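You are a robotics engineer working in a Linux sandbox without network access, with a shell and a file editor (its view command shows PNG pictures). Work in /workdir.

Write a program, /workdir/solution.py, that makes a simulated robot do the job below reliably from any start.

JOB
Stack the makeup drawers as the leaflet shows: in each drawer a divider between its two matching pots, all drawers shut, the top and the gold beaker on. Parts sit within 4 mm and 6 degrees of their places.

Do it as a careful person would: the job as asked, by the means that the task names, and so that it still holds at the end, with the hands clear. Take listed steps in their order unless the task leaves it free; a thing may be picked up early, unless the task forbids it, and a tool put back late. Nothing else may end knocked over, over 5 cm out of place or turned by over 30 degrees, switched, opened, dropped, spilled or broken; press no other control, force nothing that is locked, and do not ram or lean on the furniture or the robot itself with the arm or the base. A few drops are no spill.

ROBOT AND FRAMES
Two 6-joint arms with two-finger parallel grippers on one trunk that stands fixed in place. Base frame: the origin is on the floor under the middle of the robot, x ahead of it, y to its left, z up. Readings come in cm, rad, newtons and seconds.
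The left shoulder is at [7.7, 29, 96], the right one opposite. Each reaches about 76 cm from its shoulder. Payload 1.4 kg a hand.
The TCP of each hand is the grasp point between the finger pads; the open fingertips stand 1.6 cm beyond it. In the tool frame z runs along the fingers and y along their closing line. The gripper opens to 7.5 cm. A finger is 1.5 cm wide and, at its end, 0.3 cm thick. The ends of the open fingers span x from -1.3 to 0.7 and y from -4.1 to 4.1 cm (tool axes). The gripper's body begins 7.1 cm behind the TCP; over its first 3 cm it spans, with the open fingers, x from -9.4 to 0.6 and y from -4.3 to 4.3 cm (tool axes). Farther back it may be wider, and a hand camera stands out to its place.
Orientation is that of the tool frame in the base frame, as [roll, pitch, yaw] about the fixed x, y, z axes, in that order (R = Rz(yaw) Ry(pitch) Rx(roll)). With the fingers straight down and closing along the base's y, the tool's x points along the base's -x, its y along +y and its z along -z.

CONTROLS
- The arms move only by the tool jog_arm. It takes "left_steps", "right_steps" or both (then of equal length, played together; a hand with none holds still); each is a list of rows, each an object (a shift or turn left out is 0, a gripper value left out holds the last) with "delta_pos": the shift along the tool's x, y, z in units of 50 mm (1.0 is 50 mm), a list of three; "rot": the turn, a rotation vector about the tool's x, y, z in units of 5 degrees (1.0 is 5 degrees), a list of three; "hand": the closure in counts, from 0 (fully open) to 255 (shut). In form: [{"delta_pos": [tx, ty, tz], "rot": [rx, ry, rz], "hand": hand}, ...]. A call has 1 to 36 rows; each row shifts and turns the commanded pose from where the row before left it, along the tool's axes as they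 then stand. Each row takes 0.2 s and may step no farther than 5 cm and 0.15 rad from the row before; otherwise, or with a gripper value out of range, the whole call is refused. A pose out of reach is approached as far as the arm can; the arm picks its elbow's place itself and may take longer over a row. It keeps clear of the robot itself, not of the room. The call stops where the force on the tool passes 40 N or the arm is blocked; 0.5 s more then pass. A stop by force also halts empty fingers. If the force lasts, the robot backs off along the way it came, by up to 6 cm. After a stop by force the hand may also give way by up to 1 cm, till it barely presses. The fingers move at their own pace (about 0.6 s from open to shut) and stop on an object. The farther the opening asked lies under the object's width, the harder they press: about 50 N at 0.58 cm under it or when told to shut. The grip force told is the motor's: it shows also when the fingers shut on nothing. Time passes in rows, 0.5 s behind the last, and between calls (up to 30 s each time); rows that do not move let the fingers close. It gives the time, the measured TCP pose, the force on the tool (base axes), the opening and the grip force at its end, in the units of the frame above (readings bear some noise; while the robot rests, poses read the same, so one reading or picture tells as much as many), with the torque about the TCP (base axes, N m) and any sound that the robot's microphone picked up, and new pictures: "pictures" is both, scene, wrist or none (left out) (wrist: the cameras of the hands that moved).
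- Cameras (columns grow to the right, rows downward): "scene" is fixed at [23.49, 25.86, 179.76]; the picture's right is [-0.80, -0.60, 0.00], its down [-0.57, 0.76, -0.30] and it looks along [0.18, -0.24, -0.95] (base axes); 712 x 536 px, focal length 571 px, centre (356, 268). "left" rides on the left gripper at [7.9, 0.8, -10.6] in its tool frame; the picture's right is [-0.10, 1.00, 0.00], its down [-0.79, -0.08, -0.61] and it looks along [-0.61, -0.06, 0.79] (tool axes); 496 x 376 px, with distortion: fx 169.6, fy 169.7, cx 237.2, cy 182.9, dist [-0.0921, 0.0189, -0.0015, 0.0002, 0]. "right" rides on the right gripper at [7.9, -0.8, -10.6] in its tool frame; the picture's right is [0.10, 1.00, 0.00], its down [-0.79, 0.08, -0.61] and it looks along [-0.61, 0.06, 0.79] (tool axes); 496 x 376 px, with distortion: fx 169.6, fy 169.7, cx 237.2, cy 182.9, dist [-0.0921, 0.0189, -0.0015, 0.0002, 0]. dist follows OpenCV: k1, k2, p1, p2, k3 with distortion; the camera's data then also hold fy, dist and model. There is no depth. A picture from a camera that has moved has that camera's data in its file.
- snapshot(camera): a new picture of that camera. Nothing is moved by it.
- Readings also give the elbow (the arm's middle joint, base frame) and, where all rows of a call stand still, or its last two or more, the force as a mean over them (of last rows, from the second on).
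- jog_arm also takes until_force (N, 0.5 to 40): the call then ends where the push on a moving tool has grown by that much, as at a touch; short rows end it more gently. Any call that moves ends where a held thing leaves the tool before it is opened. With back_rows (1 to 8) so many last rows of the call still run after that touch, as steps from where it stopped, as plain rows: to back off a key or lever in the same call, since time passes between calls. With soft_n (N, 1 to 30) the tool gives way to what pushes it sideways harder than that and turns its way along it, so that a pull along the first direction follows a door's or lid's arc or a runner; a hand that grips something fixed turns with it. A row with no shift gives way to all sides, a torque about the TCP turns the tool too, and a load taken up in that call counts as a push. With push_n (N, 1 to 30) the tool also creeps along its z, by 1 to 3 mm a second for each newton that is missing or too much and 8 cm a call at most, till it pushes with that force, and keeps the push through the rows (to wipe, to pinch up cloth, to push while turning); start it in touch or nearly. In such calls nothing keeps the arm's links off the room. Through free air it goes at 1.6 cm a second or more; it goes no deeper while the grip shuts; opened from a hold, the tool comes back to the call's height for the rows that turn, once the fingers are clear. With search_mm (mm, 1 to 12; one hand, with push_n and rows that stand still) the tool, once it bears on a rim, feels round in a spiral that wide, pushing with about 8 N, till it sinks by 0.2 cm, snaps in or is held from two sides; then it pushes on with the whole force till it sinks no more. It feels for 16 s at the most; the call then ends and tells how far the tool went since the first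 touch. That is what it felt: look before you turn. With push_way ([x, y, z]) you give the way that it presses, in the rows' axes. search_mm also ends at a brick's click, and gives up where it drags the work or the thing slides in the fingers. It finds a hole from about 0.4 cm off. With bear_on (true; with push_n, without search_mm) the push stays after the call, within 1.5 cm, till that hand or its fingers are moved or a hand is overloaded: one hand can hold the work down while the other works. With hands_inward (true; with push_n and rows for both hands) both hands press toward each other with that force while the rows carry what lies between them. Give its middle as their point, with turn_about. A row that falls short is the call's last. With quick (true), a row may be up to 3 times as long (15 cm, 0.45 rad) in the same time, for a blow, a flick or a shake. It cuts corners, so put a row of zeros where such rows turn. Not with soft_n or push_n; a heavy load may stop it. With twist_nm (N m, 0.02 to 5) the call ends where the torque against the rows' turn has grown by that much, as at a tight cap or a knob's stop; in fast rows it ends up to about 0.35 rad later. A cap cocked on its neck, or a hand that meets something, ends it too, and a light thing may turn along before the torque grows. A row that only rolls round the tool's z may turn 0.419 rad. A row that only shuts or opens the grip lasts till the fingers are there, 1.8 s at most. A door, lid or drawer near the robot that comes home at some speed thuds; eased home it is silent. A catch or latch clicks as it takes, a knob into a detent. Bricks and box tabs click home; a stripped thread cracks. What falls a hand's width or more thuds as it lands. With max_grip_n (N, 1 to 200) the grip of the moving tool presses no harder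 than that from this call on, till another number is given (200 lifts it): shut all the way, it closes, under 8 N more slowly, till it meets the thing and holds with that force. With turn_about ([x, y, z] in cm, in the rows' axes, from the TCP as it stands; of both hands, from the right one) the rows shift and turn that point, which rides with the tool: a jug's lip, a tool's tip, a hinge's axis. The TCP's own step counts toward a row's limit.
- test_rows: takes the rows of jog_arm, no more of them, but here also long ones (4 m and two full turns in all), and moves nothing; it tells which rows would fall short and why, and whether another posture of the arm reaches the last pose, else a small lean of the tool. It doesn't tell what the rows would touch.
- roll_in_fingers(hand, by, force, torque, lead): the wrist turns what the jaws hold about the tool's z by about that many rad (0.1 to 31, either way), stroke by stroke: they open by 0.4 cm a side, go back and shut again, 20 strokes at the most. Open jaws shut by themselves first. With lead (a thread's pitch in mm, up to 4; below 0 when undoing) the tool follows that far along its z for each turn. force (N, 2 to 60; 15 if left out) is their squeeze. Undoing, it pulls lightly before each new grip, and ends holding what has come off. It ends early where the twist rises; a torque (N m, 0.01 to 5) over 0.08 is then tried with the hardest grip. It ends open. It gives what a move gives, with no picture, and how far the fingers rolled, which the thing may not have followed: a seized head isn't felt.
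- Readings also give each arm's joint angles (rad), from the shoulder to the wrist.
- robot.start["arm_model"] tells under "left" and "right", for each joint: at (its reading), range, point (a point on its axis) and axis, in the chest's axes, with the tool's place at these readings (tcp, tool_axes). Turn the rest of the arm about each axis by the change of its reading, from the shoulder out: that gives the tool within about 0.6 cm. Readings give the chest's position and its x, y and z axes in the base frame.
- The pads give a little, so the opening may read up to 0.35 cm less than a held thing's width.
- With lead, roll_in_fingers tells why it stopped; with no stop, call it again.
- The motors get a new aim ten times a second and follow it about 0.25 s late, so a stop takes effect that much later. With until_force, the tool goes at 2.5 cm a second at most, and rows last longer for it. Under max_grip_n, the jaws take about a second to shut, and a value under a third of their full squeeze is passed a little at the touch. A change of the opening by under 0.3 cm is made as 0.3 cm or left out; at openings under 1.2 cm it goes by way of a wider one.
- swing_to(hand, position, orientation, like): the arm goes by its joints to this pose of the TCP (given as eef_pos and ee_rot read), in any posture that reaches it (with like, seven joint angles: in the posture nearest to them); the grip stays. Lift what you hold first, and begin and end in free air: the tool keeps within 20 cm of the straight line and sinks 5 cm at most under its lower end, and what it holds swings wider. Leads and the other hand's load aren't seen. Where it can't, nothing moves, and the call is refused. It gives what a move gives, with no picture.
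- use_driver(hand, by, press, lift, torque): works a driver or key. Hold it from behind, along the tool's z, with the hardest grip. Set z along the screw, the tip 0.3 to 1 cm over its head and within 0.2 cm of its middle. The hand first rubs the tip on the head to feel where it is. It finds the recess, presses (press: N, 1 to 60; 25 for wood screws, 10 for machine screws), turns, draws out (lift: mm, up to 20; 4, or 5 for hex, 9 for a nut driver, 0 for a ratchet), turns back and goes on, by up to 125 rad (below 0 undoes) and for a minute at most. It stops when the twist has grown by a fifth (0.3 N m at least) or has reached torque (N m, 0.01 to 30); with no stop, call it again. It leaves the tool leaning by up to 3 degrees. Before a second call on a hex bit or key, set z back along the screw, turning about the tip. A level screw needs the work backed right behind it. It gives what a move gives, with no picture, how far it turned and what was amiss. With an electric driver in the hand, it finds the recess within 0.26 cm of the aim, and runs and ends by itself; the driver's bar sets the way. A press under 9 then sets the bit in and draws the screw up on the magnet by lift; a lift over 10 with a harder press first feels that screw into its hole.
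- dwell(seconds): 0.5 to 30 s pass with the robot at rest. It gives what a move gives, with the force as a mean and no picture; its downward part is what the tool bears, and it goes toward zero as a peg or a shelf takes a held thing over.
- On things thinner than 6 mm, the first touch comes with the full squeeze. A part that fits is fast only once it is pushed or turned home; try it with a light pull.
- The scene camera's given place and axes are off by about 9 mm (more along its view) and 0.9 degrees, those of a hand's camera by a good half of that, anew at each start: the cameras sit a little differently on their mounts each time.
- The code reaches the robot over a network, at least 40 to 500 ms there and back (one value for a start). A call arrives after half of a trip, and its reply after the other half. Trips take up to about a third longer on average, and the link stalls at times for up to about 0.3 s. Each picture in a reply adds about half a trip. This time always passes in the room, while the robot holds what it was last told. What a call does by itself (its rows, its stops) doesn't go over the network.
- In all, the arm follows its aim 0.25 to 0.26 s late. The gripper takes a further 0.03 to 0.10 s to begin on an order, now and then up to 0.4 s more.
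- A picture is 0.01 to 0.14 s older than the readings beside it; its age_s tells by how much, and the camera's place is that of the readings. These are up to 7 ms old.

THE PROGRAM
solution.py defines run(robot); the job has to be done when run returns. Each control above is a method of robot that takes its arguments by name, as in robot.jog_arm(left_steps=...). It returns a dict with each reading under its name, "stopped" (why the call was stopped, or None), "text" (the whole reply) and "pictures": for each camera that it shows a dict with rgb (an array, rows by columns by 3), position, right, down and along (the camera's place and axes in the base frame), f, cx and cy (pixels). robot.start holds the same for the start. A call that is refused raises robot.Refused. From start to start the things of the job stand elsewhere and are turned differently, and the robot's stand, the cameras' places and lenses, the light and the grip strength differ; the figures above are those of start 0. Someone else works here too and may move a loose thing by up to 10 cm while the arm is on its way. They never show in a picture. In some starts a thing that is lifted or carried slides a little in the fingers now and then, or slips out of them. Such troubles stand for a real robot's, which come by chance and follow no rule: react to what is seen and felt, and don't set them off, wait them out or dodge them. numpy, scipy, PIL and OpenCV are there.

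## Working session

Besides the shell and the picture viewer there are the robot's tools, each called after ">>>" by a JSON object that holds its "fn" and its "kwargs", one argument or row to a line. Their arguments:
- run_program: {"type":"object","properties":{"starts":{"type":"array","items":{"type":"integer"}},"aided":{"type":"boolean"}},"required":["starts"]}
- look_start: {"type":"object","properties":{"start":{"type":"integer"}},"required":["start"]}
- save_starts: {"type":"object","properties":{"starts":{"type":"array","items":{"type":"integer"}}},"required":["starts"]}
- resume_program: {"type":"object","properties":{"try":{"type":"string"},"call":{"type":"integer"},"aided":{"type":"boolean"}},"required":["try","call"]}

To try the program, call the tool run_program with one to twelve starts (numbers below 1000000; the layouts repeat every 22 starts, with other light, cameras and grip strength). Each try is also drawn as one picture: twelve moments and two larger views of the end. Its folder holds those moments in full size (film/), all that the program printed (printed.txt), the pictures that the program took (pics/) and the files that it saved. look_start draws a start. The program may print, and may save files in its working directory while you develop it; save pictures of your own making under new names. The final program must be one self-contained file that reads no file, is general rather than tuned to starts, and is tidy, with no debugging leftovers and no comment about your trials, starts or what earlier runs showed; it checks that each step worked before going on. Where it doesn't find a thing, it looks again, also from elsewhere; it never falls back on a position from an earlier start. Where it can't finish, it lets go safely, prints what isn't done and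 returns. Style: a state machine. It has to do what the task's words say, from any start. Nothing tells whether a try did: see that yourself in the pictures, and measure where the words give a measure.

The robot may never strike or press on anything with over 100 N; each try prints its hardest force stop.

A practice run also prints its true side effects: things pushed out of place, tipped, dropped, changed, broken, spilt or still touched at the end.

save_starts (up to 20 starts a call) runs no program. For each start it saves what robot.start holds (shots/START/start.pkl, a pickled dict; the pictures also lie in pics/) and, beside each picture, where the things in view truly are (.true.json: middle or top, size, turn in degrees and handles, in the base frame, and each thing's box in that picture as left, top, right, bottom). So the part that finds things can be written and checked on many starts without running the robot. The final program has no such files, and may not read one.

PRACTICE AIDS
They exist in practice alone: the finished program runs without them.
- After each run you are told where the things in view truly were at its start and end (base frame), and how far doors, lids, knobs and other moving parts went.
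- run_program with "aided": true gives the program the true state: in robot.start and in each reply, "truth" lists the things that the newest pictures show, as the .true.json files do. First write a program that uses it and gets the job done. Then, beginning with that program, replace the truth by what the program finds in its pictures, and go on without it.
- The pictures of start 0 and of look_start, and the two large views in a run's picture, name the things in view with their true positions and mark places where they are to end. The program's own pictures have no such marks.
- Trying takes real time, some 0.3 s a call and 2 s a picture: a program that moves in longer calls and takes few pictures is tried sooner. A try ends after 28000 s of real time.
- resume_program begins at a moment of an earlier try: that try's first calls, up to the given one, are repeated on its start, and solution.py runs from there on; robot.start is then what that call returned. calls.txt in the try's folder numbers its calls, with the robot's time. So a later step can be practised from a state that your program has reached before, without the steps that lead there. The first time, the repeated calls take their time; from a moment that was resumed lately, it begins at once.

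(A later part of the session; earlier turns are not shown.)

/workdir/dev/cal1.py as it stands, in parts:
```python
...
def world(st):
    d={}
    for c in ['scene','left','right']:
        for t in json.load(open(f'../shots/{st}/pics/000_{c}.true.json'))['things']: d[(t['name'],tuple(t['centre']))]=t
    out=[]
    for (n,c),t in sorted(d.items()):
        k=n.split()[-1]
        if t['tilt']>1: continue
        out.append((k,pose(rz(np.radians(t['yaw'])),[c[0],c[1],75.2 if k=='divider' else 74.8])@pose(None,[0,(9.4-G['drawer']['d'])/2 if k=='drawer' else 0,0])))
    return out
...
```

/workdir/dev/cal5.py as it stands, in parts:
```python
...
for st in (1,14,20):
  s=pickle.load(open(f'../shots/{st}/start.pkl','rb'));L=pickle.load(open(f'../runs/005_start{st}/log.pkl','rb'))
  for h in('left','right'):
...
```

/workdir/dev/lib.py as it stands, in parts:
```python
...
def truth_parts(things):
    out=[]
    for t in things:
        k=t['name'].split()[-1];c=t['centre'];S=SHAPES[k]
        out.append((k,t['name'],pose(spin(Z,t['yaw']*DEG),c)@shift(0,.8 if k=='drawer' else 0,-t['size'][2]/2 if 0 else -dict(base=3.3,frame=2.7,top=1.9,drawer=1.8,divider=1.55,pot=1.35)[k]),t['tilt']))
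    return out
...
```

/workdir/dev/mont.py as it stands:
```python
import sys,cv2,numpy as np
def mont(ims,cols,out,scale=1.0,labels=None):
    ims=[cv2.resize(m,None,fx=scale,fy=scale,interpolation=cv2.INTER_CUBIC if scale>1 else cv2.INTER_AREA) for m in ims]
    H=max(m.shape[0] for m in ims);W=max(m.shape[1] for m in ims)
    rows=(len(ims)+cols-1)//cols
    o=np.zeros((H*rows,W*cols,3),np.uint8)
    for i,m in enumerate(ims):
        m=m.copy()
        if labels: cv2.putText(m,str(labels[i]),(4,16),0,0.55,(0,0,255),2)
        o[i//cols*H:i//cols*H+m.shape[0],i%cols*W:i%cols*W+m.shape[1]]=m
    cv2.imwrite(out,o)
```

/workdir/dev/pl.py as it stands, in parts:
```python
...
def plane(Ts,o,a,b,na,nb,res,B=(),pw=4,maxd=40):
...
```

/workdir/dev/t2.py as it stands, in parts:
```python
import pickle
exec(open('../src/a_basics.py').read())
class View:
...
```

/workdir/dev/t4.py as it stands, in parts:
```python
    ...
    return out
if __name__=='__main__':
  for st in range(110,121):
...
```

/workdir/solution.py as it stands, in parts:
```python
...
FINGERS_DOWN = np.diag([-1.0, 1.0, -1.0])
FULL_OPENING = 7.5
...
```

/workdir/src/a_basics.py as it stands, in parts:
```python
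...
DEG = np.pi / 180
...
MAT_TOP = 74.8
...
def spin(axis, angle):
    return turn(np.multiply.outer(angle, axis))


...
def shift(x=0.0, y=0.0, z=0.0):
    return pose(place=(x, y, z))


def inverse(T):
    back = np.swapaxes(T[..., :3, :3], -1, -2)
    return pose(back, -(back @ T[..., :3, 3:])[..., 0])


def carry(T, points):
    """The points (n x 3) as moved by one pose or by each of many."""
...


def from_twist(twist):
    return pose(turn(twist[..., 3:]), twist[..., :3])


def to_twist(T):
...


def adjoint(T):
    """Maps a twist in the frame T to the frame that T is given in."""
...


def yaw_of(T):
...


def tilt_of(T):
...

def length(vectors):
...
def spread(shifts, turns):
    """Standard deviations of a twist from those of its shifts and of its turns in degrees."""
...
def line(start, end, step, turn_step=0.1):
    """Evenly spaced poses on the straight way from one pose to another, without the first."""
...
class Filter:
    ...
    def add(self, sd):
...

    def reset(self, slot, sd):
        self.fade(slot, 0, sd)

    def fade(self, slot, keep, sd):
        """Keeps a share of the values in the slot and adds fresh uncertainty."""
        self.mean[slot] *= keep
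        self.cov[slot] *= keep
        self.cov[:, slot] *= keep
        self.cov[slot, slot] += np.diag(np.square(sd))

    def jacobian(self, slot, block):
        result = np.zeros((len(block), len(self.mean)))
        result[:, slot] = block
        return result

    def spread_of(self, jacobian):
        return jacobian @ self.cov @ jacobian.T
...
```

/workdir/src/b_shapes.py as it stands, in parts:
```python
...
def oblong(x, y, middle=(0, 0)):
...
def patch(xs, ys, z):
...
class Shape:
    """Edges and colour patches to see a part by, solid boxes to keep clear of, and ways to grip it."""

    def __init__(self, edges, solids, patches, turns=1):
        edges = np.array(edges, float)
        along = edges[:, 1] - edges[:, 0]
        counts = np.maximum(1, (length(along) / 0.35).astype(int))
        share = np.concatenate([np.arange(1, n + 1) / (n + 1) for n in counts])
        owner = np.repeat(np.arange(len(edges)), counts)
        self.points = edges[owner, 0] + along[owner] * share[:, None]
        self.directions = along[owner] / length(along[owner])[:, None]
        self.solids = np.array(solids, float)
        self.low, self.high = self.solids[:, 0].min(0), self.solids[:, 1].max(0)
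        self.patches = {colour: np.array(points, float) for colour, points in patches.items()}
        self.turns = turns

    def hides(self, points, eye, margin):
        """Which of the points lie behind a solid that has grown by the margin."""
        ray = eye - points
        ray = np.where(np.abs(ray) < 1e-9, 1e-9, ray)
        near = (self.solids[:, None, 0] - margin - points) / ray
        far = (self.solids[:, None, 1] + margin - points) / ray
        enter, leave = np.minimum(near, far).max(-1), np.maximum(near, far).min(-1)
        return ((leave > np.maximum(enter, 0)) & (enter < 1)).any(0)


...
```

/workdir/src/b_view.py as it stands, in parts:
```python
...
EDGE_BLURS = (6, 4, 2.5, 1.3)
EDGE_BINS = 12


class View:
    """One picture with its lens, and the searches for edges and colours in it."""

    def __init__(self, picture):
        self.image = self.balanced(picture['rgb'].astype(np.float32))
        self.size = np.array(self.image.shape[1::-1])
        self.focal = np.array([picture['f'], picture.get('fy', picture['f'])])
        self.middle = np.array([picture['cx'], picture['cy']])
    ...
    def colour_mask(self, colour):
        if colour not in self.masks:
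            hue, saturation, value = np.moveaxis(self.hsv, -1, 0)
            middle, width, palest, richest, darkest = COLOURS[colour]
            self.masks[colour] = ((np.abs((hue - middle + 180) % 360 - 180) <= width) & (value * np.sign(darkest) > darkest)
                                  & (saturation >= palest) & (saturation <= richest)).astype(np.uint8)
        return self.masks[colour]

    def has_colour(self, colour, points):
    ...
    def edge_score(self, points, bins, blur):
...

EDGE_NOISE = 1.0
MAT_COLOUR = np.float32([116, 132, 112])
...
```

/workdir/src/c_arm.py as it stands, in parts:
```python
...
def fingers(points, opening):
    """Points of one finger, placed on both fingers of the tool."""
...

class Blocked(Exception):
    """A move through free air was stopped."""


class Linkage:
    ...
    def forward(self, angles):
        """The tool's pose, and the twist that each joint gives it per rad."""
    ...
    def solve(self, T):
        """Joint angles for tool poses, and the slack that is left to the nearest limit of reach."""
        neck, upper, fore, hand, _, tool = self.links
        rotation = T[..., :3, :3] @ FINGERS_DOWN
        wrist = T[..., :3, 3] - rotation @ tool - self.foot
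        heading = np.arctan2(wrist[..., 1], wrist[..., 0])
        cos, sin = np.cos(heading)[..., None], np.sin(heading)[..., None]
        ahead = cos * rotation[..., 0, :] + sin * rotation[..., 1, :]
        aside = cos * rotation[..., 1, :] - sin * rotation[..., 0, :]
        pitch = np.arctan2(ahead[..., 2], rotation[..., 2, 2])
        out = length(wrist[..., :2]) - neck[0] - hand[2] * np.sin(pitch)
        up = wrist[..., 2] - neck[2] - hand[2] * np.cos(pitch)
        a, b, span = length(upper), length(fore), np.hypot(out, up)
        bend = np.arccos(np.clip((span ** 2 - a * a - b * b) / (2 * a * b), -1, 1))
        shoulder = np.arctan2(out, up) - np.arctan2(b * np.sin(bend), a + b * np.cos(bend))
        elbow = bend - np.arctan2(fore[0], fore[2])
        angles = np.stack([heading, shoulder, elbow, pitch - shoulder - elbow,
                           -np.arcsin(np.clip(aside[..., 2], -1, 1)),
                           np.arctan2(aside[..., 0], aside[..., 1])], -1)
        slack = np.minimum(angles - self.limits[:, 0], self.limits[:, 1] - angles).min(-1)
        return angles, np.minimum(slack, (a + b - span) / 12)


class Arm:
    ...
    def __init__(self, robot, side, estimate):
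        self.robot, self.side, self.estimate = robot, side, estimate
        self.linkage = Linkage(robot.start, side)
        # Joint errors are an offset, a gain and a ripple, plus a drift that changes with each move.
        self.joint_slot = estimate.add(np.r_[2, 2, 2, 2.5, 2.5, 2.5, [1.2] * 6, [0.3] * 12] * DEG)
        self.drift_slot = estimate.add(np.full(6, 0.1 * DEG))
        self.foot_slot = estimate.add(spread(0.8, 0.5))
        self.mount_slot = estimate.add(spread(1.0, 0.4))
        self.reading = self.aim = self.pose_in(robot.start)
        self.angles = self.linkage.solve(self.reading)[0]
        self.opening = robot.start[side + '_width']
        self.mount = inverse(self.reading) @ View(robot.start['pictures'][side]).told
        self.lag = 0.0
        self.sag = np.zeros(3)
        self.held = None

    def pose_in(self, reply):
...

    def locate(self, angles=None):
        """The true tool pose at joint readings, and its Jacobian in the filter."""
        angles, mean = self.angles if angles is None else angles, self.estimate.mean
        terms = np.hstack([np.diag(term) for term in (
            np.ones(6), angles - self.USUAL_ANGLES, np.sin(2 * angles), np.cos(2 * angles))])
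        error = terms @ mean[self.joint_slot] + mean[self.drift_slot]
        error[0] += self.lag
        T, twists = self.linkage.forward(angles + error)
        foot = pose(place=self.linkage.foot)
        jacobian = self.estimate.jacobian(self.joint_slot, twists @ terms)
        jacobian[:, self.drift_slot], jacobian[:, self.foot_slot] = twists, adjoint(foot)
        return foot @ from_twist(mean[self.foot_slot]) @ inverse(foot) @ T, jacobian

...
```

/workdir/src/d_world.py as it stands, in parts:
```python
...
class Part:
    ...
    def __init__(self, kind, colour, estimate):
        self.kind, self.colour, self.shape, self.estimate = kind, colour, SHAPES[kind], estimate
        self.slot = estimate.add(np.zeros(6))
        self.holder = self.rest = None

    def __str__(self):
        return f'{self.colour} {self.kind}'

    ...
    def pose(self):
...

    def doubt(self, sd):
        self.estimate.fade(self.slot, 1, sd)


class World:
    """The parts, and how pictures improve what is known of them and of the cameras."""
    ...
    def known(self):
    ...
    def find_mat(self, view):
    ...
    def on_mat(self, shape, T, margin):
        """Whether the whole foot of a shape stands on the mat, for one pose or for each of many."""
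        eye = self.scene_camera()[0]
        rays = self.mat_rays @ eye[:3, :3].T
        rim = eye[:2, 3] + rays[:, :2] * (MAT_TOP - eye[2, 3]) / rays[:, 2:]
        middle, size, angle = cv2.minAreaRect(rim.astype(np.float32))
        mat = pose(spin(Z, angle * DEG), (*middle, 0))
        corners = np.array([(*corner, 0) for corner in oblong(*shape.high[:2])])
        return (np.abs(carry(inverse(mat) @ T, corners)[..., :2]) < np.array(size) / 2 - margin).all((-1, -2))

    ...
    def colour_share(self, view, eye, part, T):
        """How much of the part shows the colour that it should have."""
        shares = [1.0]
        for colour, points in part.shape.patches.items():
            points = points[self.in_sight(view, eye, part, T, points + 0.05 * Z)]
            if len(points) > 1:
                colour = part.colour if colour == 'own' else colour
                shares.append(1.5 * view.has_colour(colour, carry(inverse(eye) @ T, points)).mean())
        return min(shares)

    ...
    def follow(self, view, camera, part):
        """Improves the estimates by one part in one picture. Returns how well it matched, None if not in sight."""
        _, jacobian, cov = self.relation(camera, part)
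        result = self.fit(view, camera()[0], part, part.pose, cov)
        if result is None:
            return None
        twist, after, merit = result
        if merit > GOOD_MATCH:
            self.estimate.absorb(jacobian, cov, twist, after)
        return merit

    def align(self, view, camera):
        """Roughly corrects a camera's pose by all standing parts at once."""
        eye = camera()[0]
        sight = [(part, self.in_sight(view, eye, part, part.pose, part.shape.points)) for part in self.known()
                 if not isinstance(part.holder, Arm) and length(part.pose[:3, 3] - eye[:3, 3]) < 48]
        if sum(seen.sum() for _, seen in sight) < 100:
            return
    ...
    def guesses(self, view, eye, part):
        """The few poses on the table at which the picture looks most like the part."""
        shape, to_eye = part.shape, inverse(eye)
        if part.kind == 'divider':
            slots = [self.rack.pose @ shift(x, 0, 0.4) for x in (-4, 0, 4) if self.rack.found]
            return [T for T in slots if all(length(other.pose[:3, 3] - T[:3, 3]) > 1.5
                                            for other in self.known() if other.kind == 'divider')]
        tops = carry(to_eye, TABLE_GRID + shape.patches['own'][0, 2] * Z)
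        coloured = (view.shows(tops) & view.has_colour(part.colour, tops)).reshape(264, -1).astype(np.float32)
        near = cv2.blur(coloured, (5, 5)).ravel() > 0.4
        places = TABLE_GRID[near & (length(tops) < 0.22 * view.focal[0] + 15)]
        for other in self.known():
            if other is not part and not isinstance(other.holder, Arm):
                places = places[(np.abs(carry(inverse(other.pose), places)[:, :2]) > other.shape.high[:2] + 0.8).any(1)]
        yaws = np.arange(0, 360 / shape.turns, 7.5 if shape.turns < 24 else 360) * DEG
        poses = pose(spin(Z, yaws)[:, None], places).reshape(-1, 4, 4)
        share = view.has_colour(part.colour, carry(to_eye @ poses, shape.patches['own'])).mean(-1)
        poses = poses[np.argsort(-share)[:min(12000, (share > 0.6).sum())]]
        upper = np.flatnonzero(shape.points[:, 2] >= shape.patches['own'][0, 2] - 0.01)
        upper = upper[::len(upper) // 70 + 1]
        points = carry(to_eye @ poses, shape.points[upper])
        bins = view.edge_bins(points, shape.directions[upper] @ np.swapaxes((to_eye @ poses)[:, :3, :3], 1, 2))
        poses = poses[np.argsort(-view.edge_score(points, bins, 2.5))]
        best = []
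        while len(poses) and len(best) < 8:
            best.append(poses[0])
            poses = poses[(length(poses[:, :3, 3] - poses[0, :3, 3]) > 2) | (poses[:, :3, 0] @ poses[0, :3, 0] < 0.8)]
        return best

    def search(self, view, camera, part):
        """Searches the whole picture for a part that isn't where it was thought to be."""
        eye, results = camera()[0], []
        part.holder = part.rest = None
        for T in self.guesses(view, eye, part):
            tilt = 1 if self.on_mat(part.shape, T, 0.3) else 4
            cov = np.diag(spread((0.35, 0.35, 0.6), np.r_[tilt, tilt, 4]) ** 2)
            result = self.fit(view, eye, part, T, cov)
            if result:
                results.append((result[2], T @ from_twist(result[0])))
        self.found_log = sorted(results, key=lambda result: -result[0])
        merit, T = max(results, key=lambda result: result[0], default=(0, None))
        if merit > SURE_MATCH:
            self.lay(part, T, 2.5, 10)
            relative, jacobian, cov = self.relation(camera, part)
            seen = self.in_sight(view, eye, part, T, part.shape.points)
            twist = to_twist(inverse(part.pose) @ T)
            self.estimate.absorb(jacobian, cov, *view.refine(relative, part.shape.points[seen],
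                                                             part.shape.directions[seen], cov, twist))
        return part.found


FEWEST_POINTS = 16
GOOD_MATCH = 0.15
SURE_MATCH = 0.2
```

View /workdir/tmp/a.png

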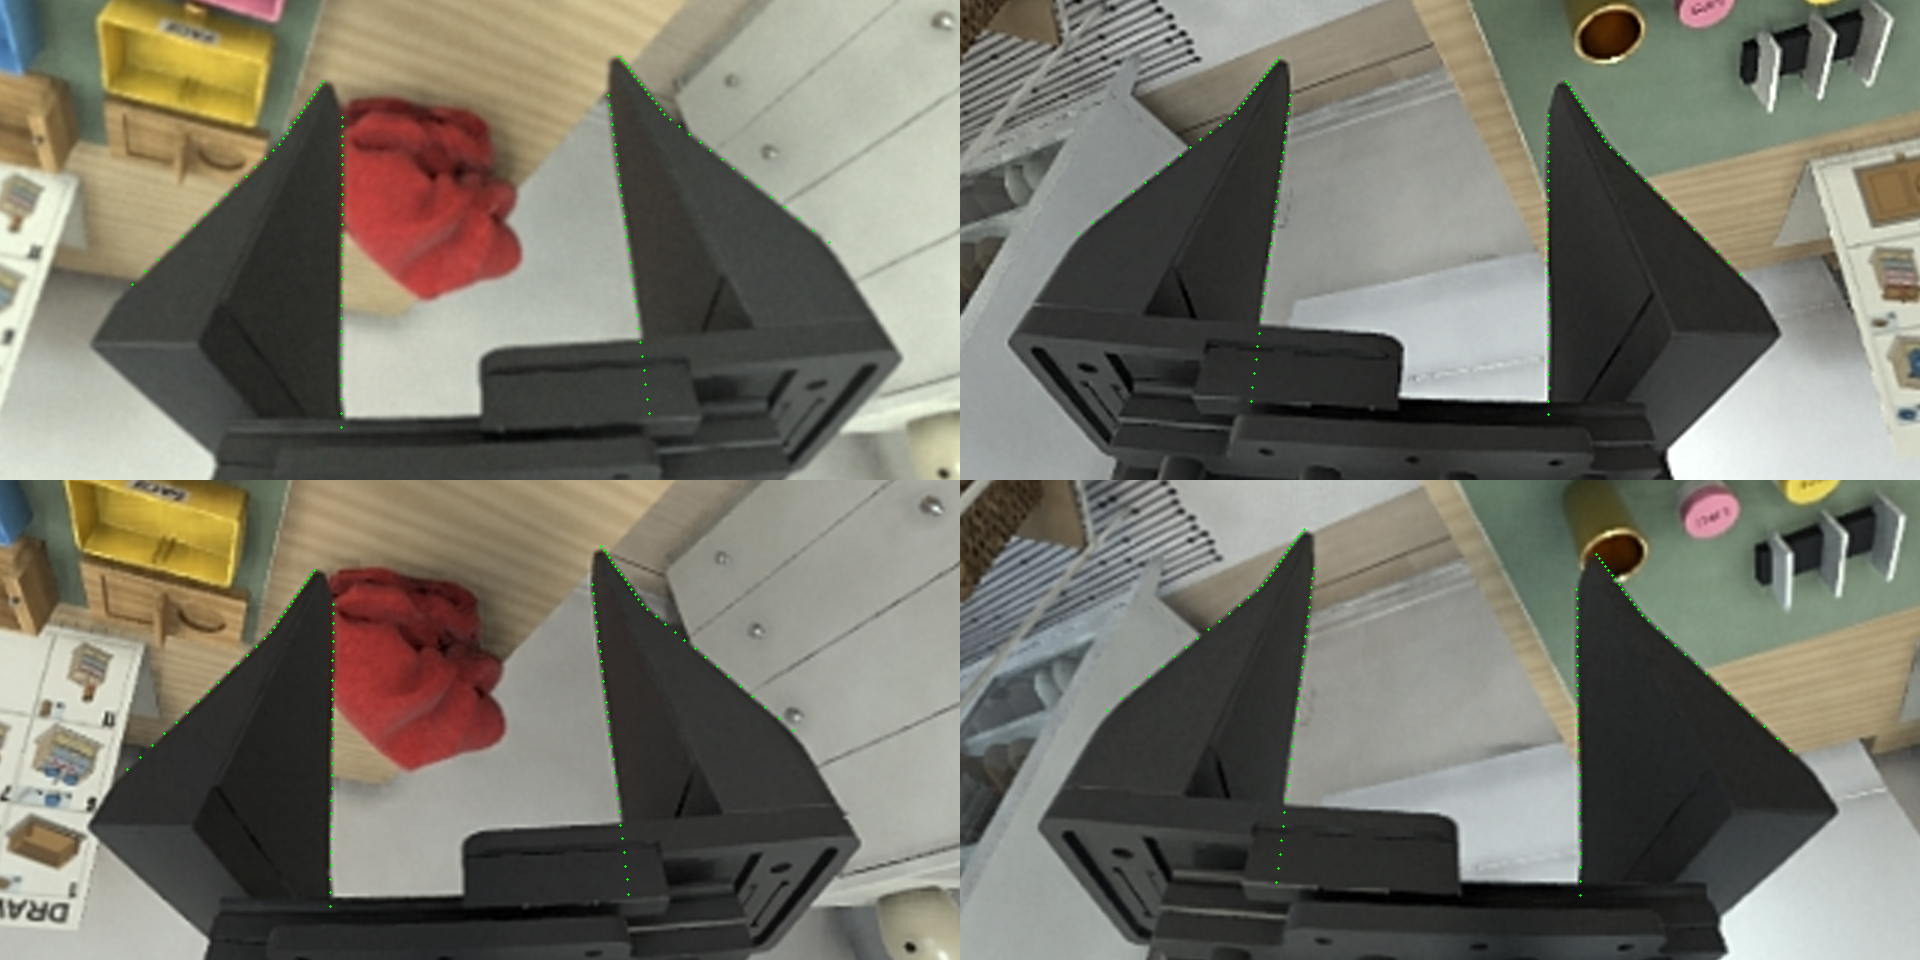

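```bash
cd /workdir; python - <<'E'
import re
def sub(p,*pairs):
    s=open(p).read()
    for a,b in zip(pairs[::2],pairs[1::2]):
        assert a in s,(p,a)
        s=s.replace(a,b)
    open(p,'w').write(s)
open('dev/ed.py','w').write('''def sub(p,*pairs):
    p='/workdir/src/'+p+'.py' if '/' not in p else p
    s=open(p).read()
    for a,b in zip(pairs[::2],pairs[1::2]):
        assert a in s,(p,a)
        s=s.replace(a,b)
    open(p,'w').write(s)
def cut(p,a,b,new):
    p='/workdir/src/'+p+'.py'
    s=open(p).read();i=s.index(a);j=s.index(b,i) if b else len(s)
    open(p,'w').write(s[:i]+new+s[j:])
''')
exec(open('dev/ed.py').read())
cut('b_view',"EDGE_NOISE = 1.0",None,"")
sub('b_view',"EDGE_BINS = 12\n","""EDGE_BINS = 12
EDGE_NOISE = 1.0
MAT_COLOUR = np.float32([116, 132, 112])
# The least and the greatest hue, saturation and brightness.
COLOURS = {'yellow': ((39, 0.35, 0.15), (66, 1, 9)), 'blue': ((190, 0.25, 0.15), (230, 1, 9)),
           'pink': ((315, 0.18, 0.25), (355, 0.65, 9)), 'wood': ((25, 0.345, 0.1), (39, 0.7, 9)),
           'gold': ((14, 0.58, 0.02), (50, 1, 9)), 'brass': ((22, 0.33, 0.1), (62, 1, 9)),
           'white': ((0, 0, 0.42), (360, 0.17, 9)), 'black': ((0, 0, 0), (360, 0.5, 0.3)),
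           'green': ((80, 0.08, 0.2), (150, 0.3, 9))}
""")
cut('b_view',"            hue, saturation, value = np.moveaxis","        return self.masks","            self.masks[colour] = cv2.inRange(self.hsv, *np.float64(COLOURS[colour]))\n")
cut('a_basics',"    def reset(self","    def jacobian",'''    def reset(self, slot, sd):
        self.fade(slot, 0, np.diag(np.square(sd)))

    def fade(self, slot, keep, fresh):
        """Keeps a share of the values in the slot and adds a fresh covariance."""
        self.mean[slot] *= keep
        self.cov[slot] *= keep
        self.cov[:, slot] *= keep
        self.cov[slot, slot] += fresh

    def remap(self, slot, matrix):
        self.mean[slot] = matrix @ self.mean[slot]
        self.cov[slot] = matrix @ self.cov[slot]
        self.cov[:, slot] = self.cov[:, slot] @ matrix.T

''')
sub('a_basics',"def inverse(T):","""def raised(T, height):
    return pose(T[..., :3, :3], T[..., :3, 3] + np.multiply.outer(height, Z))


def inverse(T):""")
sub('b_shapes',"""        self.low, self.high = self.solids[:, 0].min(0), self.solids[:, 1].max(0)
""","""        self.size = np.abs(self.solids).max((0, 1))
        self.foot = np.array([(*corner, 0) for corner in oblong(*self.solids[:, 1, :2].max(0))])
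""","""    def hides(self""",'''    def depth_in(self, points, margin):
        """How far points would have to rise to clear the solids, when those are wider by the margin."""
        depth = np.full(points.shape[:-1], -np.inf)
        near = (np.abs(points[..., :2]) < self.size[:2] + margin).all(-1)
        close = points[near][:, None]
        over = ((close[..., :2] > self.solids[:, 0, :2] - margin) & (close[..., :2] < self.solids[:, 1, :2] + margin))
        depth[near] = np.where(over.all(-1), self.solids[:, 1, 2] - close[..., 2], -np.inf).max(-1)
        return depth

    def hides(self''',"Edges and colour patches to see a part by, solid boxes to keep clear of, and ways to grip it.","Edges and colour patches to see a part by, and solid boxes to keep clear of.")
sub('d_world',"""        corners = np.array([(*corner, 0) for corner in oblong(*shape.high[:2])])
""","","carry(inverse(mat) @ T, corners)","carry(inverse(mat) @ T, shape.foot)","shape.high[","shape.size[",
"""    def doubt(self, sd):
        self.estimate.fade(self.slot, 1, sd)
""",'''    def doubt(self, sd, frame=np.eye(4)):
        """Allows for an unseen move, with standard deviations in a frame on the part."""
        self.estimate.fade(self.slot, 1, adjoint(frame) @ np.diag(np.square(sd)) @ adjoint(frame).T)

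    def relabel(self, angle):
        """Turns the part's own axes about its upright."""
        self.rest = self.rest @ pose(spin(Z, angle))
        self.estimate.remap(self.slot, adjoint(pose(spin(Z, -angle))))
''',"""        self.holder = self.rest = None

""","""        self.holder = self.rest = None
        self.facing = 0.0

""","""        share = view.has_colour(part.colour, carry(to_eye @ poses, shape.patches['own'])).mean(-1)
        poses = poses[np.argsort(-share)[:min(12000, (share > 0.6).sum())]]
""","""        shares = [view.has_colour(colour, carry(to_eye @ poses, points)).mean(-1) for colour, points in part.patches]
        order = np.argsort(-sum(shares))
        order = order[shares[0][order] > 0.6][:8000]
        poses, share = poses[order], sum(shares)[order]
""","-view.edge_score(points, bins, 2.5))","-view.edge_score(points, bins, 2.5) - 0.4 * share)",
"""        for colour, points in part.shape.patches.items():""","        for colour, points in part.patches:","""                colour = part.colour if colour == 'own' else colour
""","","""        self.slot = estimate.add(np.zeros(6))
""","""        self.patches = [(colour if name == 'own' else name, points) for name, points in self.shape.patches.items()]
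        self.slot = estimate.add(np.zeros(6))
""","        part.holder = part.rest = None\n        for T in","        part.holder, part.rest, part.facing = None, None, 0.0\n        for T in",
"""        twist, after, merit = result
        if merit > GOOD_MATCH:""","""        twist, after, merit = result
        if part.shape.turns == 1 and part.facing < 0.3:
            reverse = self.fit(view, camera()[0], part, part.pose @ from_twist(twist) @ pose(spin(Z, np.pi)),
                               np.diag(spread(0.1, 1) ** 2))
            if reverse and max(merit, reverse[2]) > SURE_MATCH:
                part.facing += merit - reverse[2]
            if part.facing < -0.02:
                part.facing *= -1
                part.relabel(np.pi)
                return self.follow(view, camera, part)
        if merit > GOOD_MATCH:""","GOOD_MATCH = 0.15\nSURE_MATCH = 0.2","GOOD_MATCH = 0.22\nSURE_MATCH = 0.3")
cut('c_arm',"    def locate(self",None,'''    def joint_terms(self, angles):
        return np.stack([np.ones_like(angles), angles - self.USUAL_ANGLES, np.sin(2 * angles), np.cos(2 * angles)], -2)

    def joint_errors(self, angles):
        mean = self.estimate.mean
        smooth = (self.joint_terms(angles) * mean[self.joint_slot].reshape(4, 6)).sum(-2)
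        return smooth + mean[self.drift_slot] + self.lag * np.eye(6)[0]

    def foot_error(self):
        foot = pose(place=self.linkage.foot)
        return foot @ from_twist(self.estimate.mean[self.foot_slot]) @ inverse(foot)

    def locate(self):
        """The true pose of the tool, and its Jacobian in the filter."""
        T, twists = self.linkage.forward(self.angles + self.joint_errors(self.angles))
        by_term = np.hstack([twists * terms for terms in self.joint_terms(self.angles)])
        jacobian = self.estimate.jacobian(self.joint_slot, by_term)
        jacobian[:, self.drift_slot], jacobian[:, self.foot_slot] = twists, adjoint(pose(place=self.linkage.foot))
        return self.foot_error() @ T, jacobian

    @property
    def tool(self):
        return self.locate()[0]

    def camera(self):
        T, jacobian = self.locate()
        T = T @ self.mount @ from_twist(self.estimate.mean[self.mount_slot])
        jacobian[:, self.mount_slot] = adjoint(T)
        return T, jacobian

    def angles_for(self, goals):
        """What the joints read when the tool is truly at the goals, and the slack to the limits of reach."""
        true, spare = self.linkage.solve(inverse(self.foot_error()) @ goals)
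        angles = true - self.joint_errors(true - self.joint_errors(true))
        low, high = self.linkage.limits.T
        return angles, np.minimum(np.minimum(angles - low, high - angles).min(-1), spare / 12)

    def reading_for(self, goal):
        return self.linkage.forward(self.angles_for(goal)[0])[0]

    def take_in(self, reply):
        self.reading = self.pose_in(reply)
        self.opening = reply[self.side + '_width']
        angles = self.linkage.solve(self.reading)[0]
        keep = np.exp(-np.abs(angles - self.angles).sum() / 0.6)
        jitter = np.hypot([0.06, 0.04, 0.04, 0.05, 0.05, 0.08], 0.1 * (1 - keep)) * DEG
        self.estimate.fade(self.drift_slot, 0.8 * keep, np.diag(jitter ** 2))
        self.lag = np.clip(self.lag - (angles[0] - self.angles[0]), -self.PLAY, self.PLAY)
        self.angles = angles

    def play(self, aims, opening=None, look=False, **options):
        """Runs through commanded poses, one row each. Returns the last reply."""
        rows = []
        for aim in list(aims) + [aims[-1]] * look:
            twist = to_twist(inverse(self.aim) @ aim)
            rows.append({'delta_pos': (twist[:3] / 5).tolist(), 'rot': (twist[3:] / DEG / 5).tolist()})
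            self.aim = aim
        if opening is not None:
            rows[0]['hand'] = int(round(255 * (1 - min(opening, FULL_OPENING) / FULL_OPENING)))
        while rows:
            now, rows = rows[:36], rows[36:]
            if look and not rows:
                options['pictures'] = 'wrist'
            reply = self.robot.jog_arm(**{self.side + '_steps': now}, **options)
            self.take_in(reply)
            if reply['stopped']:
                self.aim = pose(place=-self.sag) @ self.reading
                raise Stopped(reply['stopped'])
        return reply

    def aim_at(self, goal, gain=1.0):
        """The commanded pose that should take the tool this share of the way to a true pose nearby."""
        return self.aim @ from_twist(gain * to_twist(inverse(self.reading) @ self.reading_for(goal)))

    def move(self, goal, step=1.0, gain=1.0, **options):
        """Moves straight toward a true pose, at so many cm a row."""
        return self.play(line(self.aim, self.aim_at(goal, gain), step, 0.05 * step), **options)

    def sweep(self, path, **options):
        """Moves through a list of true poses in free air."""
        aims = [self.aim]
        for goal in path:
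            aims += line(aims[-1], pose(place=-self.sag) @ self.reading_for(goal), 3.5, 0.13)
        reply = self.play(aims[1:] + aims[-1:], **options)
        self.sag += 0.5 * (self.reading[:3, 3] - self.aim[:3, 3] - self.sag)
        return reply

''')
sub('c_arm','''class Blocked(Exception):
    """A move through free air was stopped."""''','''def hand_points(opening):
    """Points on the fingers, the gripper's body and the camera, in the tool's frame."""
    along = np.r_[0:1:7j, 1.25:2:4j]
    rings = np.apply_along_axis(lambda values: np.interp(along, range(3), values), 0, FINGER)
    across = np.linspace(0, 1, 5)[:, None, None, None]
    finger = (rings[:, :2] * (1 - across) + rings[:, :1:-1] * across).reshape(-1, 3)
    body = patch(np.r_[-9.4:0.9:9j], np.r_[-4.4:4.4:8j], -6.6)
    for z in (-8.5, -10.5, -13, -16):
        body += patch((-9.4, 0.9), np.r_[-4.4:4.4:6j], z) + patch((-7, -4.4, -2), (-4.4, 4.4), z)
    camera = [point for z in (-9.6, -12.8) for point in patch((3, 5, 7, 8.5, 10), (-2, 0, 2), z)]
    return np.vstack([*fingers(finger, opening), body, camera])


class Stopped(Exception):
    """The robot ended a move early."""''',
"""        slack = np.minimum(angles - self.limits[:, 0], self.limits[:, 1] - angles).min(-1)
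        return angles, np.minimum(slack, (a + b - span) / 12)
""","        return angles, a + b - span\n","Joint angles for tool poses, and the slack that is left to the nearest limit of reach.","Joint angles for tool poses, and how much farther the arm could stretch.",
"self.sag = np.zeros(3)","self.sag = -0.4 * Z")
E
cat > src/e_plan.py <<'E'

# ---------------------------------------------------------------------------------- planning

TILTS = np.array([-12, 0, 10, 19, 28, 37, 46]) * DEG
WEDGE = 19 * DEG
PICK_LIFT = 5.5
PUT_DOWN_COST = 6.0


class Grips:
    """Ways to hold a kind of part: tool poses in the part's frame, each with its width and a cost.

    A hold is the point of the part's top that is gripped, the side that the camera is on in degrees,
    the width and the depth of the grip, and its cost. Each is tried with the tool tilted in its plane.
    """

    def __init__(self, holds, squeeze):
        poses, widths, costs = [], [], []
        for (top, heading, width, depth, cost), tilt in itertools.product(holds, TILTS):
            rotation = spin(Z, heading * DEG - np.pi) @ spin(Y, -tilt) @ FINGERS_DOWN
            on_pad = np.array([-0.15, 0, 1.65]) - 0.6 * depth * np.array([np.sin(WEDGE), 0, np.cos(WEDGE)])
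            poses.append(pose(rotation, top - 0.4 * depth * Z - rotation @ on_pad))
            widths.append(width)
            costs.append(cost + ((tilt - 14 * DEG) / (22 * DEG)) ** 2)
        self.poses, self.widths, self.costs, self.squeeze = np.array(poses), np.array(widths), np.array(costs), squeeze


def frame_holds(top, side_cost):
    return ([((0, 3.95, top), heading, 0.6, 2.8, 0) for heading in (0, 180)]
            + [((x, y, top), heading, 1.2, 2.8, side_cost) for x in (-6.5, 6.5)
               for y, heading in ((0.4, 90), (-0.4, -90))])


def round_holds(top, width, depth):
    return [((0, 0, top), heading, width, depth, 0) for heading in range(0, 360, 15)]


GRIPS = {
    'base': Grips(frame_holds(PLINTH + LEVEL, 1.5), 60),
    'frame': Grips(frame_holds(LEVEL, 0.3), 45),
    'drawer': Grips([((x, y, 3.6), heading, 0.26, 2.3, 0.7 * ((x > 0) == (heading == 0)))
                     for x in (-2.5, 2.5) for y in (-3.75, 3.75) for heading in (0, 180)]
                    + [((x, 0, 3.6), heading, 0.26, 2.3, 0.3) for x in (-5.65, 5.65) for heading in (90, -90)], 40),
    'top': Grips([((0, 0, 3.8), heading, 0.55, 1.8, 0) for heading in (90, -90)]
                 + [((0, 0, 3.8), heading, 5.9, 1.8, 7) for heading in (0, 180)], 40),
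    'divider': Grips([((0, 0, 3.1), heading, 0.4, 1.6, 0) for heading in (90, -90)], 40),
    'pot': Grips(round_holds(2.7, 3.8, 1.6), 25),
    'beaker': Grips(round_holds(7.0, 4.3, 2.5), 20),
}


class Step:
    """One part of the leaflet: its seat on the part below, and the height at which it first meets that part."""

    def __init__(self, kind, colour, support=None, seat=np.eye(4), mouth=0.0):
        self.kind, self.colour, self.support, self.seat, self.mouth = kind, colour, support, seat, mouth
        self.in_tower = support.in_tower @ seat if support else seat
        self.part, self.done = None, False

    def __str__(self):
        return f'{self.colour} {self.kind} at {self.in_tower[2, 3]:.0f} cm'

    @property
    def hover(self):
        return self.mouth + (2.8 if self.kind in ('drawer', 'divider', 'pot', 'beaker') else 2)


def leaflet():
    steps = [Step('base', 'wood')]
    frame, foot = steps[0], PLINTH
    for colour in DRAWER_COLOURS:
        drawer = Step('drawer', colour, frame, shift(0, -0.32, foot + FRAME_FLOOR), LEVEL - FRAME_FLOOR)
        steps += [drawer, Step('divider', 'white', drawer, shift(z=DRAWER_FLOOR), 3.3)]
        steps += [Step('pot', colour, drawer, shift(x, 0, DRAWER_FLOOR), 3.3) for x in (-2.88, 2.88)]
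        kind = 'top' if colour == DRAWER_COLOURS[-1] else 'frame'
        frame, foot = Step(kind, 'wood', frame, shift(z=foot + LEVEL), 0.8), 0
        steps.append(frame)
    return steps + [Step('beaker', 'gold', frame, shift(-3.3, 0, 0.8), 0.5)]


class Transfer:
    """A plan for one arm to take a part with one grip, to its seat or to a spot on the mat."""

    def __init__(self, cost, arm, part, grip, relabel, spot=None):
        grips = GRIPS[part.kind]
        self.cost, self.arm, self.part, self.relabel, self.spot = cost, arm, part, relabel, spot
        self.grip, self.width, self.squeeze = grips.poses[grip], grips.widths[grip], grips.squeeze


def overlap(points, obstacles, margin):
    """How far each set of points would have to rise to clear the obstacles, given as (shape, pose)."""
    depths = [shape.depth_in(carry(inverse(T), points), margin).max(-1) for shape, T in obstacles]
    return np.max(depths + [MAT_TOP - points[..., 2].min(-1)], axis=0)


def gap(shape, T, other_shape, other):
    """The free room between the outline of a shape, at one or many poses, and that of another."""
    rooms = []
    for relative, own, far in ((inverse(other) @ T, other_shape, shape), (inverse(T) @ other, shape, other_shape)):
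        rooms.append(np.abs(relative[..., :2, 3]) - own.size[:2] - np.abs(relative[..., :2, :2]) @ far.size[:2])
    return np.max(rooms, axis=(0, -1))


class Planner:
    """Chooses the tower's site, the arm and grip for each part, and paths over what is on the table."""

    def __init__(self, world, steps):
        self.world, self.steps, self.site = world, steps, None
        self.seat_costs = {step: self.seat_cost(step) for step in steps}

    def seat_cost(self, step):
        """The grips' costs, infinite where the hand would meet the tower at the part's seat."""
        grips, stand = GRIPS[step.kind], shift(z=MAT_TOP)
        tower = [(SHAPES[earlier.kind], stand @ earlier.in_tower) for earlier in self.steps[:self.steps.index(step)]]
        points = np.array([carry(stand @ step.in_tower @ grip, hand_points(width + 0.9))
                           for grip, width in zip(grips.poses, grips.widths)])
        return (grips.costs + np.where(overlap(points, tower, 0.3) < -0.15, 0, np.inf)
                + 1.0 * (overlap(points, tower, 0.6) > -0.3))

    def obstacles(self, skip):
        return [(part.shape, part.pose) for part in self.world.known() if part is not skip]

    @staticmethod
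    def reach_cost(arm, tools, lift):
        slack = np.minimum(arm.angles_for(tools)[1], arm.angles_for(raised(tools, lift))[1])
        return np.where(slack > 0.06, np.square(np.clip(0.3 - slack, 0, None) / 0.16), np.inf)

    def pick_costs(self, arm, part, careful=True):
        """For each grip, what it costs to take the part where it is, and which of its like turns is best."""
        grips, angles = GRIPS[part.kind], np.arange(part.shape.turns) * 2 * np.pi / part.shape.turns
        tools = part.pose @ pose(spin(Z, angles))[:, None] @ grips.poses
        costs = self.reach_cost(arm, tools, PICK_LIFT) + 0.15 * arm.angles_for(tools)[0][..., 5] ** 2
        if careful:
            others, worked_out = self.obstacles(part), {}
            for index in zip(*np.nonzero(np.isfinite(costs))):
                key = tuple(tools[index][:3].round(2).ravel() + 0.0)
                if key not in worked_out:
                    worked_out[key] = self.crowding(part, tools[index], grips.widths[index[1]], others)
                costs[index] += worked_out[key]
        return costs.min(0), angles[costs.argmin(0)]

    def crowding(self, part, tool, width, others):
        """The cost of what is in the way of the open hand."""
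        points = carry(tool, hand_points(self.opening(part, width)))
        others = [(shape, T) for shape, T in others if length(T[:2, 3] - tool[:2, 3]) < 24]
        if overlap(points, [(part.shape, part.pose)], 0.1) > 0 or overlap(points, others, 0.15) > 0:
            return np.inf
        return 1.5 * sum(overlap(points, others, margin) > -0.3 for margin in (0.5, 1.0))

    def opening(self, part, width):
        """How far the fingers open around a part: less inside the tower than on the mat."""
        return min(width + (1.1 if part.holder is self.world.base else 1.6), FULL_OPENING)

    def place_costs(self, arm, step, goals):
        costs = np.full(goals.shape[:-2] + self.seat_costs[step].shape, np.inf)
        usable = np.isfinite(self.seat_costs[step])
        tools = goals[..., None, :, :] @ GRIPS[step.kind].poses[usable]
        costs[..., usable] = self.reach_cost(arm, tools, step.hover) + self.seat_costs[step][usable]
        return costs

    def free_spots(self, part, xs, ys, yaws):
        """Poses on the mat for a part (places x yaws), with the room that is left around each."""
        places = np.array(list(itertools.product(xs, ys, [MAT_TOP])))
        spots = pose(spin(Z, yaws), places[:, None])
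        taken = self.obstacles(part)
        if self.site is not None and part is not self.world.base:
            taken.append((SHAPES['base'], self.site))
        room = np.min([gap(part.shape, spots, shape, T) for shape, T in taken], axis=0)
        return spots, np.where(self.world.on_mat(part.shape, spots, 0.8), room, -1)

    def choose_site(self):
        """Puts the tower where all its parts can be brought at the least cost."""
        sites, room = self.free_spots(self.world.base, np.arange(30, 56, 1.5), np.arange(-20, 22, 2.0),
                                      np.arange(-180, 1, 15) * DEG)
        sites, room = sites[room > 1.2], room[room > 1.2]
        total = 1.0 * np.clip(6 - room, 0, None) ** 2 + 3 * (1 + sites[:, 1, 0])
        waiting = self.world.known()
        for step in self.steps:
            part = next(part for part in waiting if (part.kind, part.colour) == (step.kind, step.colour))
            waiting.remove(part)
            hopeful = total < total.min(initial=np.inf) + 25
            total, sites = total[hopeful], sites[hopeful]
            options = []
            for arm in self.world.arms:
                place = self.place_costs(arm, step, sites @ step.in_tower)
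                options.append((place + self.pick_costs(arm, part, step.kind == 'base')[0]).min(-1))
                options.append(place.min(-1) + PUT_DOWN_COST * (10 if step.kind == 'divider' else 1.5))
            total = total + np.min(options, axis=0)
        self.site_cost = total.min(initial=np.inf)
        self.site = sites[total.argmin()] if np.isfinite(total).any() else None
        return self.site is not None

    def goal(self, step):
        return step.support.part.pose @ step.seat if step.support else self.site

    def transfer(self, step, parts):
        """The cheapest way to bring one of these parts to its seat, or to where it can be gripped anew."""
        places = {arm: self.place_costs(arm, step, self.goal(step)) for arm in self.world.arms}
        picks = {(arm, part): self.pick_costs(arm, part) for arm in self.world.arms for part in parts}
        plans = []
        for (arm, part), (pick, relabels) in picks.items():
            grip = (pick + places[arm]).argmin()
            plans.append(Transfer((pick + places[arm])[grip], arm, part, grip, relabels[grip]))
        if min(plan.cost for plan in plans) > PUT_DOWN_COST + 2 and step.kind != 'divider':
            plans += [self.put_down(arm, part, *pick, places) for (arm, part), pick in picks.items()
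                      if np.isfinite(pick[0]).any()]
        best = min(plans, key=lambda plan: plan.cost)
        return best if np.isfinite(best.cost) else None

    def put_down(self, arm, part, pick, relabels, places):
        """The best spot on the mat from which a second grip can take the part on."""
        grips = GRIPS[part.kind]
        spots, room = self.free_spots(part, np.arange(28, 62, 2.5), np.arange(-45, 50, 2.5), np.arange(0, 360, 15) * DEG)
        free = room > 1.2

        def best_grip(hand, costs):
            usable = np.argsort(costs)[:min(24, np.isfinite(costs).sum())]
            total = np.full(room.shape + costs.shape, np.inf)
            reach = self.reach_cost(hand, spots[free][:, None] @ grips.poses[usable], PICK_LIFT)
            total[(*(index[:, None] for index in np.nonzero(free)), usable)] = reach + costs[usable]
            return total.min(-1), total.argmin(-1)

        first, grip = best_grip(arm, pick + grips.costs)
        second = np.min([best_grip(hand, costs)[0] for hand, costs in places.items()], axis=0)
        second = np.tile(second.reshape(len(spots), part.shape.turns, -1).min(1), part.shape.turns)
        way = length(spots[..., :2, 3] - part.pose[:2, 3])
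        total = PUT_DOWN_COST + first + second + 0.3 * np.clip(5 - room, 0, None) ** 2 + 0.02 * way
        best = np.unravel_index(total.argmin(), total.shape)
        return Transfer(total[best], arm, part, grip[best], relabels[grip[best]], spots[best])

    def path(self, arm, goal, clearance=1.8):
        """Tool poses from where an arm is to a goal, carrying its load just over all that lies between."""
        start = arm.tool
        first, last = arm.linkage.solve(start)[0], arm.linkage.solve(goal)[0]
        count = int(max(np.abs(last - first).max() / 0.1, length(goal[:3, 3] - start[:3, 3]) / 2.2)) + 1
        ramp = np.r_[0, 0.1, 0.4, 0.9:count + 0.1, count + 0.4, count + 0.7, count + 0.8]
        shares = ramp / ramp[-1]
        tools = np.array([arm.linkage.forward(first + (last - first) * share)[0] for share in shares])
        tools[:, 2, 3] = start[2, 3] + (goal[2, 3] - start[2, 3]) * shares
        points = hand_points(arm.opening)
        if arm.held:
            points = np.vstack([points, carry(arm.held.relative, arm.held.shape.underside)])
        needed = overlap(carry(tools, points), self.obstacles(arm.held), 1.2) + clearance
        way = np.r_[0, np.cumsum(length(np.diff(carry(tools, points[::20]), axis=0)).max(-1))]
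        lifts = np.clip((needed - 0.8 * np.clip(np.abs(way - way[:, None]) - 2.5, 0, None)).max(1), 0, None)
        tools = raised(tools, lifts)
        return line(start, tools[0], 1.0) + list(tools) + line(tools[-1], goal, 1.0)

E
python - <<'E'
exec(open('/workdir/dev/ed.py').read())
sub('b_shapes',"""        self.patches = {""","""        xs, ys = (np.linspace(-half, half, int(half) + 2) for half in self.size[:2])
        self.underside = np.array(patch(xs, ys, 0))
        self.patches = {""")
E
cat > dev/t6.py <<'E'
from lib import *
def fake(st):
    s=pickle.load(open(f'../shots/{st}/start.pkl','rb'))
    class R: start=s
    w=World(R);v=View(s['pictures']['scene']);w.find_mat(v);d={}
    for c in ['scene','left','right']:
        for t in json.load(open(f'../shots/{st}/pics/000_{c}.true.json'))['things']: d[tuple(t['centre'])]=t
    tp=truth_parts(d.values());col=dict(face='yellow',eye='blue',lip='pink');dv=[T for k,n,T,t in tp if k=='divider']
    for k,n,T,t in tp:
        p=next(p for p in w.parts if p.kind==k and not p.found and (k!='pot' or p.colour==col[n.split()[0]]));w.lay(p,T,.1,.1)
    if len(dv)==3:
        M=sorted(dv,key=lambda T:T[1,3])[1];w.lay(w.rack,M,.1,.1);w.lay(w.parts[7],M@shift(18,-11),.1,.1)
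    return w
if __name__=='__main__':
  for st in map(int,sys.argv[1:]) if sys.argv[1:] else range(22):
    w=fake(st)
    if len(w.known())<len(w.parts): print(st,'missing',[str(p) for p in w.parts if not p.found]);continue
    steps=leaflet();t0=time.time();P=Planner(w,steps)
    if not P.choose_site(): print(st,'NO SITE');continue
    t1=time.time();out=[];used=[]
    for s in steps:
        for k in range(3):
            t=P.transfer(s,[p for p in w.parts if (p.kind,p.colour)==(s.kind,s.colour) and p not in used])
            if t is None: out.append(s.kind[:2]+'FAIL');t=Transfer(0,w.arms[0],next(p for p in w.parts if (p.kind,p.colour)==(s.kind,s.colour) and p not in used),0,0);break
            out.append(f"{s.kind[:2]}{t.arm.side[0].upper()}{tilt_of(t.grip@pose(FINGERS_DOWN))/DEG:.0f}:{t.cost:.0f}"+('' if t.spot is None else '>'))
            if t.spot is None: break
            t.part.put(t.spot,np.zeros(6))
        s.part=t.part;used.append(t.part);t.part.put(P.goal(s),np.zeros(6),w.base if s.support else None)
    print(st,f'{t1-t0:.0f}s {time.time()-t1:.0f}s',P.site[:2,3],round(yaw_of(P.site)/DEG),round(P.site_cost),' '.join(out))
E
cd dev; python t6.py
```

```text
0 3s 2s [40.5 -2. ] -90 5 baR28:1 drL10:0 diR10:0 poR10:0 poR19:0 frL19:0 drL10:0 diR10:0 poR10:0 poR10:0 frL28:1 drL19:1 diR19:0 poR19:0 poR19:0 toL28:1 beR19:0
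1 3s 2s [46.5 -4. ] -90 17 baR28:3 drL19:1 diR19:0 poR19:0 poR10:0 frL28:1 drL28:1 diR19:0 poR19:0 poR10:0 frL10:3 drL28:2 diR19:0 poR28:0 poR19:0 toL37:1 beR28:0
2 3s 3s [43.5 -2. ] -165 11 baR28:3 drL10:0 diR19:0 poR19:0 poR10:0 frR19:0 drL19:1 diR19:0 poR19:0 poR10:0 frL28:1 drL19:1 diR28:1 poR19:0 poR19:0 toL28:1 beR28:0
3 3s 3s [51. 18.] -165 15 baL28:0 drL19:0 diL28:1 poL19:0 poL10:0 frL19:0 drL19:0 diL37:1 poL19:0 poL19:0 frL10:1 drL19:0 diFAIL poL19:0 poL28:2 toL37:2 beL46:2
4 3s 2s [40.5 -2. ] -165 7 baL28:0 drL10:0 diR10:0 poR10:0 poR10:0 frL19:0 drL10:1 diR10:0 poR19:0 poR10:0 frL28:1 drL19:0 diR19:0 poR19:0 poR10:0 toL28:0 beR28:0
5 3s 2s [45. -2.] -165 11 baL37:2 drL19:0 diR19:0 poR19:0 poR10:0 frR19:0 drL19:1 diR19:0 poR19:0 poR10:0 frL37:1 drL28:1 diR28:1 poR28:0 poR19:0 toL28:1 beR28:1
6 3s 2s [45. -2.] -180 14 baR37:4 drL19:0 diR19:0 poR19:0 poR10:0 frR19:0 drL19:1 diR19:0 poR19:0 poR10:0 frL37:2 drL28:1 diR28:0 poR28:0 poR19:0 toL37:1 beR28:1
7 3s 2s [34.5 -6. ] -165 5 baR10:0 drL10:0 diR10:0 poR10:0 poR10:0 frR19:0 drL0:1 diR10:0 poR10:0 poR10:0 frL19:0 drL19:0 diR10:0 poR10:0 poR10:0 toL19:0 beR19:0
8 2s 3s [42. -2.] -180 18 baL46:2 drL10:0 diR19:0 poR10:0 poR10:0 frL19:0 drL19:1 diR19:0 poR19:0 poR10:0 frL37:1 drL10:6> drL19:0 diR19:0 poR19:0 poR19:0 toL28:1 beR28:0
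9 3s 2s [45. -2.] -105 13 baR28:2 drL10:0 diR19:0 poR19:0 poR10:0 frL10:0 drL19:0 diR19:0 poR19:0 poR10:0 frL37:1 drL28:1 diR19:0 poR28:0 poR19:0 toL37:1 beR28:1
10 3s 2s [ 43.5 -10. ] -180 15 baR10:2 drL28:1 diR19:0 poR10:0 poR10:0 frL19:2 drL19:7> drR19:0 diR19:0 poR10:0 poR10:0 frL46:3 drL37:1 diR19:0 poR19:0 poR10:0 toL37:2 beR19:0
11 2s 2s [40.5  8. ] -180 11 baL10:0 drL10:0 diR19:0 poL10:0 poR19:0 frL10:0 drL10:0 diR28:0 poL19:0 poR19:0 frL28:1 drL10:0 diR28:1 poL19:0 poR28:1 toL37:1 beR37:1
12 2s 2s [45. -6.] -90 20 baR37:3 drL19:1 diR19:0 poR10:0 poR10:0 frR19:1 drL28:1 diR19:0 poR19:0 poR10:0 frL46:10> frL46:2 drL37:2 diR19:0 poR19:0 poR19:0 toL37:1 beR28:0
13 2s 2s [48. -2.] -105 18 baR46:2 drL19:1 diR19:0 poR19:0 poR10:0 frR28:1 drL28:1 diR19:0 poR28:0 poR19:0 frL28:1 drL28:3 diR28:1 poR28:1 poR19:0 toL37:1 beR37:1
14 2s 2s [46.5 -2. ] -105 14 baR28:2 drL19:0 diR19:0 poR19:0 poR10:0 frL19:0 drL19:1 diR19:0 poR28:0 poR10:0 frL37:1 drL28:1 diR28:0 poR28:0 poR19:0 toL28:1 beR37:1
15 2s 2s [49.5 -6. ] -105 37 baFAIL drL37:2 diR19:0 poR19:0 poR10:0 frL37:3 drL37:2 diR19:0 poR28:0 poR19:0 frL10:7> frL28:1 drL46:4 diR28:0 poR28:1 poR19:0 toL37:2 beR37:1
16 3s 2s [40.5 -2. ] -180 17 baR19:2 drL10:0 diR10:0 poR10:0 poR10:0 frL10:1 drL10:1 diR10:0 poR10:0 poR10:0 frL28:1 drL19:0 diR19:0 poR19:0 poR10:0 toL28:7> toL19:1 beR28:0
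17 2s 2s [45. -4.] -165 17 baR37:1 drL19:0 diR19:0 poR19:0 poR10:0 frL10:0 drL19:2 diR19:0 poR19:0 poR10:0 frL37:1 drL28:1 diR28:1 poR28:0 poR19:0 toL28:1 beR28:0
18 3s 2s [39. -6.] -90 6 baR19:2 drL10:0 diR10:0 poR10:0 poR10:0 frL28:1 drL19:0 diR10:0 poR10:0 poR10:0 frL10:1 drL19:1 diR10:0 poR19:0 poR10:0 toL28:0 beR19:0
19 2s 2s [42. -2.] -90 6 baL19:0 drL10:0 diR19:0 poR10:0 poR10:0 frL19:0 drL19:0 diR19:0 poR19:0 poR10:0 frL37:1 drL19:0 diR19:0 poR19:0 poR19:0 toL37:1 beR28:0
20 2s 2s [43.5 -4. ] -180 14 baR37:4 drL19:0 diR10:0 poR10:0 poR10:0 frL28:1 drL19:1 diR19:0 poR19:0 poR10:0 frL37:1 drL28:1 diR19:0 poR19:0 poR19:0 toL37:1 beR28:0
21 2s 2s [45. -2.] -90 7 baR37:2 drL19:0 diR19:0 poR19:0 poR10:0 frR19:1 drL19:0 diR19:0 poR19:0 poR10:0 frL28:1 drL28:1 diR19:0 poR28:0 poR19:0 toL28:1 beR28:0
```

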